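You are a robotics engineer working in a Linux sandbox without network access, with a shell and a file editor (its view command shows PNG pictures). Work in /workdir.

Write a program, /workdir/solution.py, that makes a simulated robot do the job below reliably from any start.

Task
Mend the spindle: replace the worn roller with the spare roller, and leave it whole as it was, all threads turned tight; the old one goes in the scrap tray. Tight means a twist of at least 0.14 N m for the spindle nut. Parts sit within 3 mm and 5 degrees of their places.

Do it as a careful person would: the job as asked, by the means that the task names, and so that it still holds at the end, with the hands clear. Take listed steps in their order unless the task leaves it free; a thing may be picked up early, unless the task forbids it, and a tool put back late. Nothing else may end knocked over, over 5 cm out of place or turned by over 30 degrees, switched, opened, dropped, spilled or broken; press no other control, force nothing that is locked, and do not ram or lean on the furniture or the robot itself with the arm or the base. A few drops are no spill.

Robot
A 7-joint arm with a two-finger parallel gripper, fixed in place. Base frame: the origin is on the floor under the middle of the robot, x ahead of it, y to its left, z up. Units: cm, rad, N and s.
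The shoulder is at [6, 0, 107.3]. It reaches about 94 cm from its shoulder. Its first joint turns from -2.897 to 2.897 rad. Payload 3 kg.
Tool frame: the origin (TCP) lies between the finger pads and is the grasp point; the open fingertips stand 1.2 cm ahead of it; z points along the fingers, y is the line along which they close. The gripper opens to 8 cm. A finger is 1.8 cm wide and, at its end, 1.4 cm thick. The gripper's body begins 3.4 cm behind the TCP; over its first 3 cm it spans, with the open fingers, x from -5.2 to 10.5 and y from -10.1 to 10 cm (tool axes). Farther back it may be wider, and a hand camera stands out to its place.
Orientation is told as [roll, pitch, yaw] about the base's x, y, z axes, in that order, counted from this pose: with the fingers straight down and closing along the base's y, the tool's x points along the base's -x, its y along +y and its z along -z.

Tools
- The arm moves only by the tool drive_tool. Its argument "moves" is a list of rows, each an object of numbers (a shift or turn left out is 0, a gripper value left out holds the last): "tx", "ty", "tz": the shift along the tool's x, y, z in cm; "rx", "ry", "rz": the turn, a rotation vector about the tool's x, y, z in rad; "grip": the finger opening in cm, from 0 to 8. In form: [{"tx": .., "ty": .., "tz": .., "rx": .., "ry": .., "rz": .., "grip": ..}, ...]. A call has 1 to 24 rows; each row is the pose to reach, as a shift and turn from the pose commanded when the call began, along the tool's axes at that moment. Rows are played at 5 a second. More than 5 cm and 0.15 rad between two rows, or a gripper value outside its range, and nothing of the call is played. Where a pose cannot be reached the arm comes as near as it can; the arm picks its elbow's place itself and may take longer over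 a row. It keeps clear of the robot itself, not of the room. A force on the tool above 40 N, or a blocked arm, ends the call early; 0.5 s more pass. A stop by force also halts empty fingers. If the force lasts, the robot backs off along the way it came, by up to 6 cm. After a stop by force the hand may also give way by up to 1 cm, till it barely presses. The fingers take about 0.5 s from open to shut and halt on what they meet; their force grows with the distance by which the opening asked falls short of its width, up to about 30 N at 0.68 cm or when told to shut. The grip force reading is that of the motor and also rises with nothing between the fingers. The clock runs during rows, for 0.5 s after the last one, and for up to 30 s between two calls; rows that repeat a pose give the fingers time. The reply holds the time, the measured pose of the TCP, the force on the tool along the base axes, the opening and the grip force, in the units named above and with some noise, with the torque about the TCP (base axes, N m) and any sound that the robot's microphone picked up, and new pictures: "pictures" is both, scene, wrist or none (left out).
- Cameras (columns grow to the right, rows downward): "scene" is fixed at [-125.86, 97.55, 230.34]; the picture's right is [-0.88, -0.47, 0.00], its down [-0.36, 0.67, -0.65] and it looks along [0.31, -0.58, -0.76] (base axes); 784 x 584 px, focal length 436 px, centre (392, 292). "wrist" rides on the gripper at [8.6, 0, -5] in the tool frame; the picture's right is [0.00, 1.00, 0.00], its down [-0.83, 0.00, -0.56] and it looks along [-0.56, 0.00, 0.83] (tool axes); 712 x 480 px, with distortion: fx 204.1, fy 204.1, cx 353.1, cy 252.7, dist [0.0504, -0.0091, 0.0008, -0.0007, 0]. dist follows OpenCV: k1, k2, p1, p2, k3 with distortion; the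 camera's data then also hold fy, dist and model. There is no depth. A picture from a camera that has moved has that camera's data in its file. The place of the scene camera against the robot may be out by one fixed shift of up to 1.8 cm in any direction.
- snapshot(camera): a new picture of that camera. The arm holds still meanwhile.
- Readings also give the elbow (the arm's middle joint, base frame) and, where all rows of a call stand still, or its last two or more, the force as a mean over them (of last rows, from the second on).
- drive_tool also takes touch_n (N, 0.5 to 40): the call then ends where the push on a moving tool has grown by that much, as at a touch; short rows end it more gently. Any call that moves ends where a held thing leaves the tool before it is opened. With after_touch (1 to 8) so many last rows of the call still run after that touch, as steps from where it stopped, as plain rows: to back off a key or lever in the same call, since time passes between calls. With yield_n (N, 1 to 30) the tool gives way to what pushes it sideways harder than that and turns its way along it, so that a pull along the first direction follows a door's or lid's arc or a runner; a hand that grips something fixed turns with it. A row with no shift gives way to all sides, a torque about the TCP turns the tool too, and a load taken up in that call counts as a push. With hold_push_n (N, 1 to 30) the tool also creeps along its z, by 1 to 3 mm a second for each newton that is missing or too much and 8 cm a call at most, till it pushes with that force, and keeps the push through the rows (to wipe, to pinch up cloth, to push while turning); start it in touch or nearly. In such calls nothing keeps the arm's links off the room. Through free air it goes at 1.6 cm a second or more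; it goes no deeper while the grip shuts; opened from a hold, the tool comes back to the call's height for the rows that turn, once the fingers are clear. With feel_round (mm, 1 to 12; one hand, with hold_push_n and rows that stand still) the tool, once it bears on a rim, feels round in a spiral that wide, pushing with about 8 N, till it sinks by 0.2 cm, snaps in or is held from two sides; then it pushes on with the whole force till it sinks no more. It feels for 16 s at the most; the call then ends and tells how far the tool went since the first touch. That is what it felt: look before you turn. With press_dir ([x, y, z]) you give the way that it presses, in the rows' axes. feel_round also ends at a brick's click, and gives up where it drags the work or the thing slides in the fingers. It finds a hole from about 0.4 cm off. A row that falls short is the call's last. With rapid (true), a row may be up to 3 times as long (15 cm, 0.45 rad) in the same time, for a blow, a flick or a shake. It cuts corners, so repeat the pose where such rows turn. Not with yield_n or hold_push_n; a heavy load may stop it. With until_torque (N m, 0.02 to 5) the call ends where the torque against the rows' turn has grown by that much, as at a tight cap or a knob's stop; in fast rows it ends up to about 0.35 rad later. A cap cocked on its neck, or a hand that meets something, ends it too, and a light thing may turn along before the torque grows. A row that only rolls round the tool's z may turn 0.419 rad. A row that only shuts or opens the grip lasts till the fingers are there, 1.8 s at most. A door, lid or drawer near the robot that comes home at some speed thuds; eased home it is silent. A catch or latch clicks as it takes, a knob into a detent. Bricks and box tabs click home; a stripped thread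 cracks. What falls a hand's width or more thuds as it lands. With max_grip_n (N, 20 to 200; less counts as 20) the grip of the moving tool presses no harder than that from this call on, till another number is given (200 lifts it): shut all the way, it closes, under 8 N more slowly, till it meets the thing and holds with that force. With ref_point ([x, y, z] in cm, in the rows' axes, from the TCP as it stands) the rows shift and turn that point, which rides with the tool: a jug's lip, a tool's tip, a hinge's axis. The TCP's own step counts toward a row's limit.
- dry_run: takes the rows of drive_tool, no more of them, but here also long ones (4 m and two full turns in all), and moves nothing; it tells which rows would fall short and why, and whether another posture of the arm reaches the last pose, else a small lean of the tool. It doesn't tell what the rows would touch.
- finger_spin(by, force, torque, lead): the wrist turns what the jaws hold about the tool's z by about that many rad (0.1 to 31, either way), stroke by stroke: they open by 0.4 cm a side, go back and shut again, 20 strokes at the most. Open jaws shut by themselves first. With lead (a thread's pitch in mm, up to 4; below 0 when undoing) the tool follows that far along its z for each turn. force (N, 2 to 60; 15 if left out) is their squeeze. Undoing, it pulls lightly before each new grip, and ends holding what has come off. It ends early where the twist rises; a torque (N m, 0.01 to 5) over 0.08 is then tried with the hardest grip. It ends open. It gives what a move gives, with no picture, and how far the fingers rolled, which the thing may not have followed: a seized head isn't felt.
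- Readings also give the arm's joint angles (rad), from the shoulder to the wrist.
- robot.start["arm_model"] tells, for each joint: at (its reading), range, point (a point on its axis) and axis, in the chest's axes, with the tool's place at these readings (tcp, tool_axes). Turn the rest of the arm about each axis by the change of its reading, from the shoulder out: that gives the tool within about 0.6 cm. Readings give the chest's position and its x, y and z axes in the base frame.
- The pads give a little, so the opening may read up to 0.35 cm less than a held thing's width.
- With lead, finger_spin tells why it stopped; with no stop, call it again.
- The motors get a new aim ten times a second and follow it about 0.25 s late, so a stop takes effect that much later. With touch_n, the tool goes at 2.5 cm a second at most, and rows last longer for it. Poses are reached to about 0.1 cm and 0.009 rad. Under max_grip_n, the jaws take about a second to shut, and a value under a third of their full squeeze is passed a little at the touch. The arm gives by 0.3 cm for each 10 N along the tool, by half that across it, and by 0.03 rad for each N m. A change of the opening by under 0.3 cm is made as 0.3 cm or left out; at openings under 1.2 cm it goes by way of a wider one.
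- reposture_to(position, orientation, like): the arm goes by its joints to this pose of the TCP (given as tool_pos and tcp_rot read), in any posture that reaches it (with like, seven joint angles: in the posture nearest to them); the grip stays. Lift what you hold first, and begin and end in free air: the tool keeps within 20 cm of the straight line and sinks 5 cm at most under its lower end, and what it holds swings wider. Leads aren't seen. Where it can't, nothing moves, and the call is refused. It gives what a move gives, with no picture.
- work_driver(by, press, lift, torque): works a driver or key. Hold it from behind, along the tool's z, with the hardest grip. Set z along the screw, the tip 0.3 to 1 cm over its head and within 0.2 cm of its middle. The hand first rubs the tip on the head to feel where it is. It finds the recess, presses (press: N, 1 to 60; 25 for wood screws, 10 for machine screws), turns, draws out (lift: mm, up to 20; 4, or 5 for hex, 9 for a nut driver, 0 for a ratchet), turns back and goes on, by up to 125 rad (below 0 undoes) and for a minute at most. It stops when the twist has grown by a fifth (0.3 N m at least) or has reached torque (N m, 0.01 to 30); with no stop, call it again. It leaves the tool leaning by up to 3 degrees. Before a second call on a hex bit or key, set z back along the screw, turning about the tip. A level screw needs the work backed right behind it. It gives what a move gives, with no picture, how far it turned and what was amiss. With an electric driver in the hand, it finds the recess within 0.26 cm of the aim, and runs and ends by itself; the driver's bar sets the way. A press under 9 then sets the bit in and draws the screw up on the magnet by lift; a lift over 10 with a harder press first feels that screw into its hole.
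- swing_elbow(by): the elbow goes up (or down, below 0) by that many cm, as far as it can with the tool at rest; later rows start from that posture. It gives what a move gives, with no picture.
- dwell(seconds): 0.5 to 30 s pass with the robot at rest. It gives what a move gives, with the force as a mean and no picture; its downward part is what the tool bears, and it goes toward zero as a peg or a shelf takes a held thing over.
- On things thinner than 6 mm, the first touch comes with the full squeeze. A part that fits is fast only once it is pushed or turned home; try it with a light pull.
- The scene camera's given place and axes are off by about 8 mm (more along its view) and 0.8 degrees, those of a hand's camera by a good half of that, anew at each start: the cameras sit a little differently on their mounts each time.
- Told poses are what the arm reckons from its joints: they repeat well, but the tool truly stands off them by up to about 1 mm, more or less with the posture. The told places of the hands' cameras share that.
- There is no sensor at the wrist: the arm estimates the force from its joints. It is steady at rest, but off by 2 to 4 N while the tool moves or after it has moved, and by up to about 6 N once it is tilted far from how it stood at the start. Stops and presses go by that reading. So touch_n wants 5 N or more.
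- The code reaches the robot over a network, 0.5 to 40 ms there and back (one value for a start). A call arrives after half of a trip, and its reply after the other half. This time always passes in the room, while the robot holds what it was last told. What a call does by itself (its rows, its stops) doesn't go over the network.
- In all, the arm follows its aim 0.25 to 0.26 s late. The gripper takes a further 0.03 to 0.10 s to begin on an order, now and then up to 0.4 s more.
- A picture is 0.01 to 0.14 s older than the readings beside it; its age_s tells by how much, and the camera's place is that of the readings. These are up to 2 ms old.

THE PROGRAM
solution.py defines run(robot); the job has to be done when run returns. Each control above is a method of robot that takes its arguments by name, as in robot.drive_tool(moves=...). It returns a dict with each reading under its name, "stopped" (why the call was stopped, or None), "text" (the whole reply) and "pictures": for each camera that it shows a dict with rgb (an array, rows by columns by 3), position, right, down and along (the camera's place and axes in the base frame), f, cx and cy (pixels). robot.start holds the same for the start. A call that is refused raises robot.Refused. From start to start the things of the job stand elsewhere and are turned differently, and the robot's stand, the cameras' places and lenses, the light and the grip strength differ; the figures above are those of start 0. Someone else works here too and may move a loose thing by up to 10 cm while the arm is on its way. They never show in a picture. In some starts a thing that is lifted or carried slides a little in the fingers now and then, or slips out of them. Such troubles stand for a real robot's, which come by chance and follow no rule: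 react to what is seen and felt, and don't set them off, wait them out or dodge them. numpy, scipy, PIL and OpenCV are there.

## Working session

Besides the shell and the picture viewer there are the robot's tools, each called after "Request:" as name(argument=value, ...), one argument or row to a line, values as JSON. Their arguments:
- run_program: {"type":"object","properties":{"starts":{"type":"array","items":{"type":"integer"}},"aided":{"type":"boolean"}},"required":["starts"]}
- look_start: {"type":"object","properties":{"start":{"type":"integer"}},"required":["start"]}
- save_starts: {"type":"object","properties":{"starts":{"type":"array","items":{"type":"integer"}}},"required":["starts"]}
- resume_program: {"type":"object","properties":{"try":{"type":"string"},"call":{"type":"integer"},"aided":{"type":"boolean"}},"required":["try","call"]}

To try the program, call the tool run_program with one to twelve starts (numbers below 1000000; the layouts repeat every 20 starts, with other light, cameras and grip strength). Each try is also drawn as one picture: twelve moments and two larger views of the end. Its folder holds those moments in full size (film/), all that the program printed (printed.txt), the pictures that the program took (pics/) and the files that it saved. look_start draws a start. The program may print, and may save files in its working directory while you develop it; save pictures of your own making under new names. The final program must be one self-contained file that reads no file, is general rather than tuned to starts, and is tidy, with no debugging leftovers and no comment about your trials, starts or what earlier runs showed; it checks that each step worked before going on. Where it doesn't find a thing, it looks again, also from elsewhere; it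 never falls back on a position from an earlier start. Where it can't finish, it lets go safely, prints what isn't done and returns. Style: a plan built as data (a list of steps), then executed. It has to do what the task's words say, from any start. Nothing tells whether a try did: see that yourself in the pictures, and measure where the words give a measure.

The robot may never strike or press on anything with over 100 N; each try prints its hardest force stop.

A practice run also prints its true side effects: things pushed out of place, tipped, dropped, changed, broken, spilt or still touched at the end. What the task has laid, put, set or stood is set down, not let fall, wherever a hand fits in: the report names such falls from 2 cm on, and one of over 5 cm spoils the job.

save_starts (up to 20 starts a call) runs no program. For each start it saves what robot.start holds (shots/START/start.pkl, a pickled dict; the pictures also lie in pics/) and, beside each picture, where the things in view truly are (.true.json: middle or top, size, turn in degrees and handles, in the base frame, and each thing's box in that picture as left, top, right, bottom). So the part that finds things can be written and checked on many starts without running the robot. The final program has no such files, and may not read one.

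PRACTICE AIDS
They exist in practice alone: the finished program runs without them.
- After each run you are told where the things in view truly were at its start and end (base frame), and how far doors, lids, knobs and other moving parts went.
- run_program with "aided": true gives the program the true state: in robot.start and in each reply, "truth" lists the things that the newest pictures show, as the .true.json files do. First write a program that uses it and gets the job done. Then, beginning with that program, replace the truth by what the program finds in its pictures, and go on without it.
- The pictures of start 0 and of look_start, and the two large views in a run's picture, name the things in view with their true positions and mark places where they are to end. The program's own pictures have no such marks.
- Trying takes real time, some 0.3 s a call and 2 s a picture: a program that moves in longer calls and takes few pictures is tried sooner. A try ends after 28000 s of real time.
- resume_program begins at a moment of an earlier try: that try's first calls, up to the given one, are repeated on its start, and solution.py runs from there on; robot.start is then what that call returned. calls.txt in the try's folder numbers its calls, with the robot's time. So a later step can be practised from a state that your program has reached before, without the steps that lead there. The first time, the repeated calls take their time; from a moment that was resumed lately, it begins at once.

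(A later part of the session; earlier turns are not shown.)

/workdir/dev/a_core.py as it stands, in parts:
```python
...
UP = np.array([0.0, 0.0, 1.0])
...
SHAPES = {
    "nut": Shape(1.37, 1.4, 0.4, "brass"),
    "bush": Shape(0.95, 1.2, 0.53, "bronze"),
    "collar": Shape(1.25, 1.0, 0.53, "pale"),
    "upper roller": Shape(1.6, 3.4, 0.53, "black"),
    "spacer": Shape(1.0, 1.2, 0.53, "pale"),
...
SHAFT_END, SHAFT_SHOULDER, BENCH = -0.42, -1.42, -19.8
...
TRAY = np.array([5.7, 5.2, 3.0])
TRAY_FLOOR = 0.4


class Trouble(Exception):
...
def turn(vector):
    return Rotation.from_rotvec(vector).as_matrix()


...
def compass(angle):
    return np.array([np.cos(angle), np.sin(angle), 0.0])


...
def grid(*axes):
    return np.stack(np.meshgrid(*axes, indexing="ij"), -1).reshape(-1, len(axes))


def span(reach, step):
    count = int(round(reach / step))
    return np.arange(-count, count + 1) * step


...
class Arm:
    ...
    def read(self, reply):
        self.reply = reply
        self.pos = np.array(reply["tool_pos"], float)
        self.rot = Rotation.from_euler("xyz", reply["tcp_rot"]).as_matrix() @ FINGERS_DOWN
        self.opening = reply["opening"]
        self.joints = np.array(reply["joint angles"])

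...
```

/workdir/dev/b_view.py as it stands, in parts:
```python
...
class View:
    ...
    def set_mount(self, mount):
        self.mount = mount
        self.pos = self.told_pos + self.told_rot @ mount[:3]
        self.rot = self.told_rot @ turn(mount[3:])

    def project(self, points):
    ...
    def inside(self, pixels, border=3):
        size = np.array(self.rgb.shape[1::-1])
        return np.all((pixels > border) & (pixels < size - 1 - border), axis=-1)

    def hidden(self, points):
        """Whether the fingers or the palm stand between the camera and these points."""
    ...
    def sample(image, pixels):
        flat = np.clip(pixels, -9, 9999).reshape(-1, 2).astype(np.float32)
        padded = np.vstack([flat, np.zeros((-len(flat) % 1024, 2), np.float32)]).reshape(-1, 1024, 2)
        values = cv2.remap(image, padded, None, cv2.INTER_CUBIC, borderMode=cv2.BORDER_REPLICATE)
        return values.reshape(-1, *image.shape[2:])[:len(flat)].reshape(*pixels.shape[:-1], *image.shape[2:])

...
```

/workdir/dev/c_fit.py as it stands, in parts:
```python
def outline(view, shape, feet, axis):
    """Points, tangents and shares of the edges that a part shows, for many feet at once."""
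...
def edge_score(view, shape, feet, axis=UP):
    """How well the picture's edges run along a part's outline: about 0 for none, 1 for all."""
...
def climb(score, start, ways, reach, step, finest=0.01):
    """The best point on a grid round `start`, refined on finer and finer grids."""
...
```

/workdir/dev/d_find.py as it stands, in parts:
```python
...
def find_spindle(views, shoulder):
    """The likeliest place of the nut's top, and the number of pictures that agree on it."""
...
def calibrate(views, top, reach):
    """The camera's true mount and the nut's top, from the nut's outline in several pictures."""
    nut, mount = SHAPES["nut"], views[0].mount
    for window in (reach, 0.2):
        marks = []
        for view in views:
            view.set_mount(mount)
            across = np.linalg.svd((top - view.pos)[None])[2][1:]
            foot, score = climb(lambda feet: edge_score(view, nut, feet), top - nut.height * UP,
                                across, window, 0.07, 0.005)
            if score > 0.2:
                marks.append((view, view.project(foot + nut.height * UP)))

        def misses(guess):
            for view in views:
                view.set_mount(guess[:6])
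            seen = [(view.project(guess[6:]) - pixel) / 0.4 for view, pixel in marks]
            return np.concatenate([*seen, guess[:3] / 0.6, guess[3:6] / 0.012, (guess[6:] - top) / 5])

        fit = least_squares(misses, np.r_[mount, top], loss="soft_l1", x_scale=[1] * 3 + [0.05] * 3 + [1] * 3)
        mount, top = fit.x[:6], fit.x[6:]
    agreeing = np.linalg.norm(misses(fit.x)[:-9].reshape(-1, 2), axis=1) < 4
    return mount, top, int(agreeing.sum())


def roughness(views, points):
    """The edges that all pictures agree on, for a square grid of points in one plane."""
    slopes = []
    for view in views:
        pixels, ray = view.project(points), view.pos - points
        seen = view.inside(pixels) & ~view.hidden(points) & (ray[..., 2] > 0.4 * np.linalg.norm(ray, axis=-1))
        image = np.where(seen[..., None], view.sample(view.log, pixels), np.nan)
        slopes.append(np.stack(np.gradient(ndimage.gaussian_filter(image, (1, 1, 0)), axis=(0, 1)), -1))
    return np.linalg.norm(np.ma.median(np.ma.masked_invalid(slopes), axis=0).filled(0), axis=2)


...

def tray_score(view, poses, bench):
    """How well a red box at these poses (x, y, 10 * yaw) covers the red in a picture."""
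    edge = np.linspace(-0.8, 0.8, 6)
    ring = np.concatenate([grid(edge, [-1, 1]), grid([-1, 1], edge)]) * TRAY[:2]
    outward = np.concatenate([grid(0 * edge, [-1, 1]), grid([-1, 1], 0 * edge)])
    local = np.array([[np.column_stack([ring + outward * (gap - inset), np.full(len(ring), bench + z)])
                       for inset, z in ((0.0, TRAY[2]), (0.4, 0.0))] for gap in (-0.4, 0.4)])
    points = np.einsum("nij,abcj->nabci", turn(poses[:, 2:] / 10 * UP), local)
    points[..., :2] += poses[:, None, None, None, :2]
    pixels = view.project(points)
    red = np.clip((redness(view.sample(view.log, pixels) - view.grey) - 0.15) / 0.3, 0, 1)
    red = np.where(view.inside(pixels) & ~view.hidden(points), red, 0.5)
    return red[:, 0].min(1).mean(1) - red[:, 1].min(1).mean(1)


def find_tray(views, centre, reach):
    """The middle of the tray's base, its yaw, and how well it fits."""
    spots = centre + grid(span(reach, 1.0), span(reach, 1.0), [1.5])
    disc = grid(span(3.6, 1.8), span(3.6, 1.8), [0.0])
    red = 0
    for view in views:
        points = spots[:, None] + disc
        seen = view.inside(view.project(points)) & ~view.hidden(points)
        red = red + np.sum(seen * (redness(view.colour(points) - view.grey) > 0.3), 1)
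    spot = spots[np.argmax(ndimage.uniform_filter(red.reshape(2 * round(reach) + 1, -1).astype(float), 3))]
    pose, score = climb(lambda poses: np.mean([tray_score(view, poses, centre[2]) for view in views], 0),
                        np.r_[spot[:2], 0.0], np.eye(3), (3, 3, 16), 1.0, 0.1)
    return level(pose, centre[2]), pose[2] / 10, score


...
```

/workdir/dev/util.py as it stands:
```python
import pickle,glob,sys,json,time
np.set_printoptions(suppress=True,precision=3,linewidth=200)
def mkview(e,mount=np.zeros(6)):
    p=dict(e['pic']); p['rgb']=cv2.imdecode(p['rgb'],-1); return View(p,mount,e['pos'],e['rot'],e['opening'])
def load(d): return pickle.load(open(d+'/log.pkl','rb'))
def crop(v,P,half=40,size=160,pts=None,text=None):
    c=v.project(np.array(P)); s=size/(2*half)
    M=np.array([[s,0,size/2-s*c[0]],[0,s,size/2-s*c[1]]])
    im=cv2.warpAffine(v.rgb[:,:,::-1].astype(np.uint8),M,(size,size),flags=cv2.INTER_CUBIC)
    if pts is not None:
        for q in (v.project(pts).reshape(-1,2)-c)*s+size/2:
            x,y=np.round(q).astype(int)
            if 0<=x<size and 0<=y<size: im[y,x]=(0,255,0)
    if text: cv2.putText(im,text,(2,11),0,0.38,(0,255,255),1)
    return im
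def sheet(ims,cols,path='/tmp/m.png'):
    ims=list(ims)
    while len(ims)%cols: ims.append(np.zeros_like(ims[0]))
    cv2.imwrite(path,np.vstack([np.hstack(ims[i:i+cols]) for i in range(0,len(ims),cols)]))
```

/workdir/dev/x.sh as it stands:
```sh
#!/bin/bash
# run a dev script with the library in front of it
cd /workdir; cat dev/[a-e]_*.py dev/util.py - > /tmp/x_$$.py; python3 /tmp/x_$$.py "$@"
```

View /tmp/m.png

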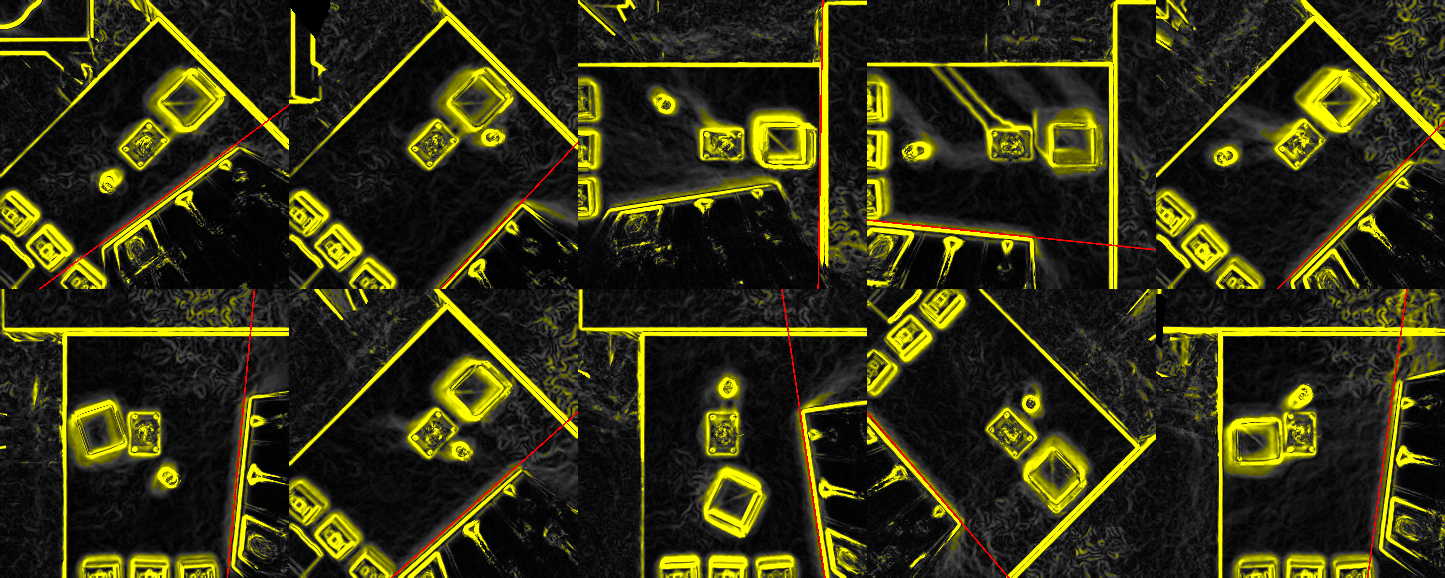

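```bash
cd /workdir; python3 - <<'EOF'
p='/workdir/dev/d_find.py'
s=open(p).read()
a=s.index("def roughness"); b=s.index("def tray_score")
s=s[:a]+'''def agreed_edges(views, points):
    """The strength of the edges that the pictures agree on, for a grid of points in one plane."""
    slopes = []
    for view in views:
        pixels = view.project(points)
        seen = view.inside(pixels) & ~view.hidden(points)
        image = np.where(seen[..., None], view.sample(view.log, pixels), np.nan)
        slopes.append(np.gradient(ndimage.gaussian_filter(image, (1, 1, 0)), axis=(0, 1)))
    slopes = np.ma.masked_invalid(slopes)
    middle = np.ma.median(slopes, axis=0).filled(0) * (slopes.count(axis=0) >= 4)
    return np.sqrt(np.sum(middle ** 2, axis=(0, 3)))


def find_leaning(views, centre, offsets, edges, bearing):
    """The plane (a point, its normal) of whatever leans behind the spindle, like a leaflet."""
    angles, distances = bearing + span(1.3, 0.015), np.arange(6, 34, 0.5)
    sums = np.array([np.histogram(offsets @ compass(angle), distances, weights=np.tanh(edges / 0.06))[0]
                     for angle in angles])
    peaks = np.argwhere(sums == ndimage.maximum_filter(sums, (21, 9)))
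    planes = []
    for i, j in sorted(peaks, key=lambda peak: -sums[tuple(peak)])[:6]:
        for shift, rise in grid([-0.5, 0.5], np.arange(0.85, 1.1, 0.05)):
            foot = centre + (distances[j] + shift) * compass(angles[i])
            along = compass(angles[i] + np.pi / 2)
            up = np.cos(rise) * compass(angles[i]) + np.sin(rise) * UP
            points = foot + span(30, 0.4)[:, None, None] * along + np.arange(6, 22, 0.4)[:, None] * up
            planes.append((np.mean(agreed_edges(views, points) ** 2), foot, np.cross(up, along)))
    DBG.append([np.round([np.degrees(angles[i]-bearing),distances[j],sums[i,j],1e4*max(p[0] for p in planes[k*10:k*10+10])],0).astype(int).tolist() for k,(i,j) in enumerate(sorted(peaks, key=lambda peak: -sums[tuple(peak)])[:6])])
    return max(planes, key=lambda plane: plane[0])[1:]


'''+s[b:]
s=s.replace("np.r_[spot[:2], 0.0], np.eye(3), (3, 3, 16), 1.0, 0.1)","np.r_[spot[:2], 0.0], np.eye(3), (2.4, 2.4, 16), 0.6, 0.1)")
open(p,'w').write(s)
EOF
dev/x.sh <<'EOF'
M=pickle.load(open('dev/mounts.pkl','rb')); DBG=[]
for d in sorted(glob.glob('runs/010_*')):
    D=load(d); m,f=M[d]; V=[mkview(e,m) for e in D['log']]; top=f+1.4*UP
    T={(t['name'],'top' in t):t for x in D['log'] for t in x['truth']}
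    t0=time.time()
    ax=span(36,0.25); N=len(ax); O=grid(ax,ax,[0.]).reshape(N,N,3); c=top+BENCH*UP
    R=agreed_edges(V,O+c); p,nrm=find_leaning(V,c,O.reshape(-1,3),R.ravel(),np.arctan2(top[1],top[0]-6))
    print(d[-7:],DBG[-1],'off',round((np.array(T['leaflet',False]['centre'])-p)@nrm,1),nrm.round(2),round(time.time()-t0))
    c,yaw,sc=find_tray(V[-2:],top+BENCH*UP,30); tt=T['scrap tray',False]
    print(f'    tray {np.round(c-tt["centre"],1)[:2]} {(np.degrees(yaw)-tt["yaw"]+90)%180-90:.0f} {sc:.2f} ')
D=load('runs/010_start11'); n=D['n']; V=[mkview(e) for e in D['log']]
top,c=find_spindle(V[:4],np.array([6,0,107.3])); m,top,c=calibrate(V[:4],top,2.0)
ims=[]
for v in V[:5]:
    v.set_mount(m); across = np.linalg.svd((top - v.pos)[None])[2][1:]
    f,s=climb(lambda F:edge_score(v,SHAPES['nut'],F),top-1.4*UP,across,1.5,0.07)
    ims.append(crop(v,top,25,250,outline(v,SHAPES['nut'],f[None],UP)[0],f'{s:.2f}'))
sheet(ims,5)
EOF
```

```text
_start0 [[-8, 14, 454, 225], [11, 8, 278, 210], [-30, 8, 257, 119], [38, 12, 241, 119], [67, 18, 219, 68], [-60, 26, 206, 35]] off -2.1 [-0.7  -0.51  0.5 ] 3
    tray [ 0.1 -0.2] 0 0.70 
start11 [[67, 24, 403, 8], [-21, 26, 273, 133], [48, 16, 260, 115], [63, 10, 260, 13], [21, 12, 251, 44], [48, 20, 249, 52]] off -0.4 [-0.56 -0.59  0.58] 3
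    tray [ 0.2 -0.1] -0 0.73 
start13 [[48, 26, 522, 18], [-34, 12, 410, 194], [74, 16, 295, 182], [13, 6, 280, 46], [-70, 8, 271, 56], [21, 10, 259, 61]] off -1.3 [-0.83 -0.13  0.54] 3
    tray [0.1 0.2] -0 0.79 
start15 [[-1, 22, 393, 149], [-75, 32, 273, 142], [31, 7, 273, 67], [52, 6, 272, 72], [75, 14, 269, 49], [66, 12, 266, 17]] off -1.5 [-0.84  0.07  0.54] 3
    tray [-0.2 -0.3] -0 0.86 
start16 [[-7, 22, 402, 211], [8, 6, 293, 187], [-2, 6, 292, 31], [20, 12, 290, 103], [24, 10, 285, 110], [67, 18, 275, 94]] off -1.4 [-0.59 -0.6   0.54] 3
    tray [ 0.1 -0.4] -1 0.81 
_start2 [[-10, 25, 417, 149], [-32, 8, 230, 141], [-50, 13, 218, 80], [75, 28, 198, 82], [75, 21, 188, 10], [-65, 12, 185, 9]] off -2.1 [-0.08 -0.86  0.5 ] 3
    tray [-0.   0.1] 0 0.82 
_start4 [[5, 21, 377, 179], [14, 6, 317, 169], [63, 7, 295, 47], [35, 9, 292, 79], [3, 6, 291, 82], [20, 15, 262, 22]] off -1.5 [-0.63 -0.56  0.54] 3
    tray [-0.  -0.1] -1 0.79 
_start6 [[20, 20, 402, 178], [-75, 32, 352, 169], [-21, 16, 306, 111], [47, 6, 262, 113], [-22, 6, 250, 76], [-6, 12, 243, 54]] off -2.1 [ 0.13 -0.86  0.5 ] 3
    tray [-0.2 -0. ] -0 0.99 
_start7 [[3, 24, 317, 191], [12, 6, 267, 180], [60, 7, 260, 46], [75, 18, 257, 54], [49, 12, 249, 49], [34, 10, 247, 58]] off -2.1 [-0.56  0.66  0.5 ] 3
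    tray [-0.2 -0.1] -1 0.76 
_start9 [[3, 23, 437, 173], [-75, 32, 311, 154], [-15, 14, 267, 91], [-27, 8, 256, 110], [-74, 6, 248, 61], [48, 6, 233, 34]] off -1.3 [-0.11 -0.83  0.54] 3
    tray [-0.1  0.2] 0 0.91 
```

View /tmp/m.png

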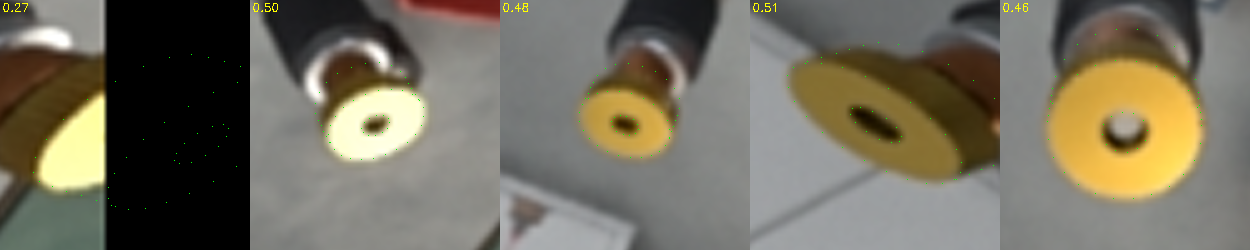

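```bash
cd /workdir; python3 - <<'EOF'
p='/workdir/dev/d_find.py'
s=open(p).read()
a=s.index("def agreed_edges"); b=s.index("def tray_score")
s=s[:a]+'''def agreed_slopes(views, points):
    """The colour gradients that the pictures agree on, for a grid of points in one plane."""
    slopes = []
    for view in views:
        pixels = view.project(points)
        seen = view.inside(pixels) & ~view.hidden(points)
        image = np.where(seen[..., None], view.sample(view.log, pixels), np.nan)
        slopes.append(np.stack(np.gradient(ndimage.gaussian_filter(image, (1, 1, 0)), axis=(0, 1)), -1))
    slopes = np.ma.masked_invalid(slopes)
    return np.ma.median(slopes, axis=0).filled(0) * (slopes.count(axis=0) >= 3)


def find_leaning(views, centre, offsets, slopes, bearing):
    """The plane (a point, its normal) of the leaflet that leans behind the spindle.

    Its foot is a straight edge on the bench, and the pictures agree on the print that rises from it.
    """
    angles, distances = bearing + span(1.3, 0.015), np.arange(6, 34, 0.5)
    lengths = []
    for angle in angles:
        across, along = np.linalg.norm(slopes @ turn(UP * angle)[:2, :2], axis=-2).T
        lengths.append(np.histogram(offsets @ compass(angle), distances,
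                                    weights=np.tanh(np.maximum(across - 3 * along, 0) / 0.03))[0])
    lengths = np.array(lengths)
    peaks = np.argwhere(lengths == ndimage.maximum_filter(lengths, (21, 9)))
    planes = []
    for i, j in sorted(peaks, key=lambda peak: -lengths[tuple(peak)])[:6]:
        foot, along = centre + distances[j] * compass(angles[i]), compass(angles[i] + np.pi / 2)
        up = np.cos(LEAFLET_LEAN) * compass(angles[i]) + np.sin(LEAFLET_LEAN) * UP
        points = foot + span(30, 0.4)[:, None, None] * along + np.arange(6, 22, 0.4)[:, None] * up
        planes.append((lengths[i, j] * np.sqrt(np.mean(agreed_slopes(views, points) ** 2)), foot, np.cross(along, up)))
        DBG.append((int(np.degrees(angles[i]-bearing)),distances[j].item(),int(lengths[i,j]),round(planes[-1][0].item(),1)))
    return max(planes, key=lambda plane: plane[0])[1:]


'''+s[b:]
s=s.replace('''            if score > 0.2:
                marks''','''            if score > 0.25 and view.inside(view.project(foot), 30):
                marks''')
s=s.replace('''loss="soft_l1", x_scale''','''loss=loss, x_scale''').replace("for window in (reach, 0.2):",'for window, loss in ((reach, "soft_l1"), (0.3, "cauchy")):')
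open(p,'w').write(s)
p='/workdir/dev/a_core.py'
s=open(p).read()
s=s.replace("TRAY_FLOOR = 0.4\n","TRAY_FLOOR = 0.4\nLEAFLET_LEAN, LEAFLET_HEIGHT = 1.0, 27.0\n")
open(p,'w').write(s)
EOF
dev/x.sh <<'EOF'
M=pickle.load(open('dev/mounts.pkl','rb'))
for d in sorted(glob.glob('runs/010_*')):
    DBG=[]
    D=load(d); m,f=M[d]; V=[mkview(e,m) for e in D['log']]; top=f+1.4*UP
    T={(t['name'],'top' in t):t for x in D['log'] for t in x['truth']}
    ax=span(36,0.25); N=len(ax); O=grid(ax,ax,[0.]).reshape(N,N,3); c=top+BENCH*UP
    R=agreed_slopes(V,O+c); p,nrm=find_leaning(V,c,O.reshape(-1,3),R.reshape(-1,3,2),np.arctan2(top[1],top[0]-6))
    print(d[-7:],DBG[:4],'off',round((np.array(T['leaflet',False]['centre'])-p)@nrm,1),nrm.round(2))
EOF
sed -i '/DBG.append/d' dev/d_find.py
```

```text
_start0 [(-7, 14.5, 367, 21.4), (0, 6.0, 126, 3.3), (74, 20.5, 78, 1.1), (74, 23.0, 73, 1.0)] off 0.9 [ 0.68  0.5  -0.54]
start11 [(67, 26.0, 382, 4.7), (-21, 26.0, 235, 11.7), (-19, 6.5, 99, 1.2), (-71, 13.0, 88, 2.8)] off 0.8 [ 0.57  0.61 -0.54]
start13 [(48, 25.5, 479, 10.5), (-33, 11.5, 324, 18.2), (-62, 8.0, 120, 3.7), (48, 9.5, 81, 1.6)] off 0.9 [ 0.83  0.13 -0.54]
start15 [(-1, 22.5, 338, 18.6), (-42, 12.0, 142, 5.2), (-74, 32.5, 105, 3.1), (6, 7.0, 99, 1.8)] off 1.2 [ 0.84 -0.09 -0.54]
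start16 [(-6, 22.5, 340, 21.3), (74, 22.5, 149, 3.0), (74, 27.5, 139, 3.3), (-2, 6.5, 103, 1.9)] off 1.0 [ 0.59  0.6  -0.54]
_start2 [(-11, 25.0, 354, 19.4), (74, 28.0, 129, 2.3), (74, 23.5, 116, 1.8), (70, 17.0, 83, 1.4)] off 0.9 [ 0.09  0.84 -0.54]
_start4 [(5, 21.0, 321, 17.8), (-74, 31.5, 144, 4.3), (12, 6.5, 114, 2.2), (-41, 6.0, 84, 2.4)] off 1.1 [ 0.63  0.56 -0.54]
_start6 [(19, 20.5, 336, 18.0), (-73, 31.5, 184, 5.5), (-42, 6.5, 122, 4.2), (-13, 15.0, 103, 4.2)] off 0.9 [-0.12  0.83 -0.54]
_start7 [(2, 24.5, 280, 15.7), (-74, 31.0, 123, 3.9), (10, 6.5, 92, 1.7), (-38, 11.5, 72, 2.4)] off 0.9 [ 0.55 -0.64 -0.54]
_start9 [(3, 23.5, 366, 20.5), (-73, 31.5, 162, 3.1), (-28, 7.5, 103, 2.5), (-73, 6.0, 102, 2.1)] off 0.5 [ 0.11  0.83 -0.54]
```

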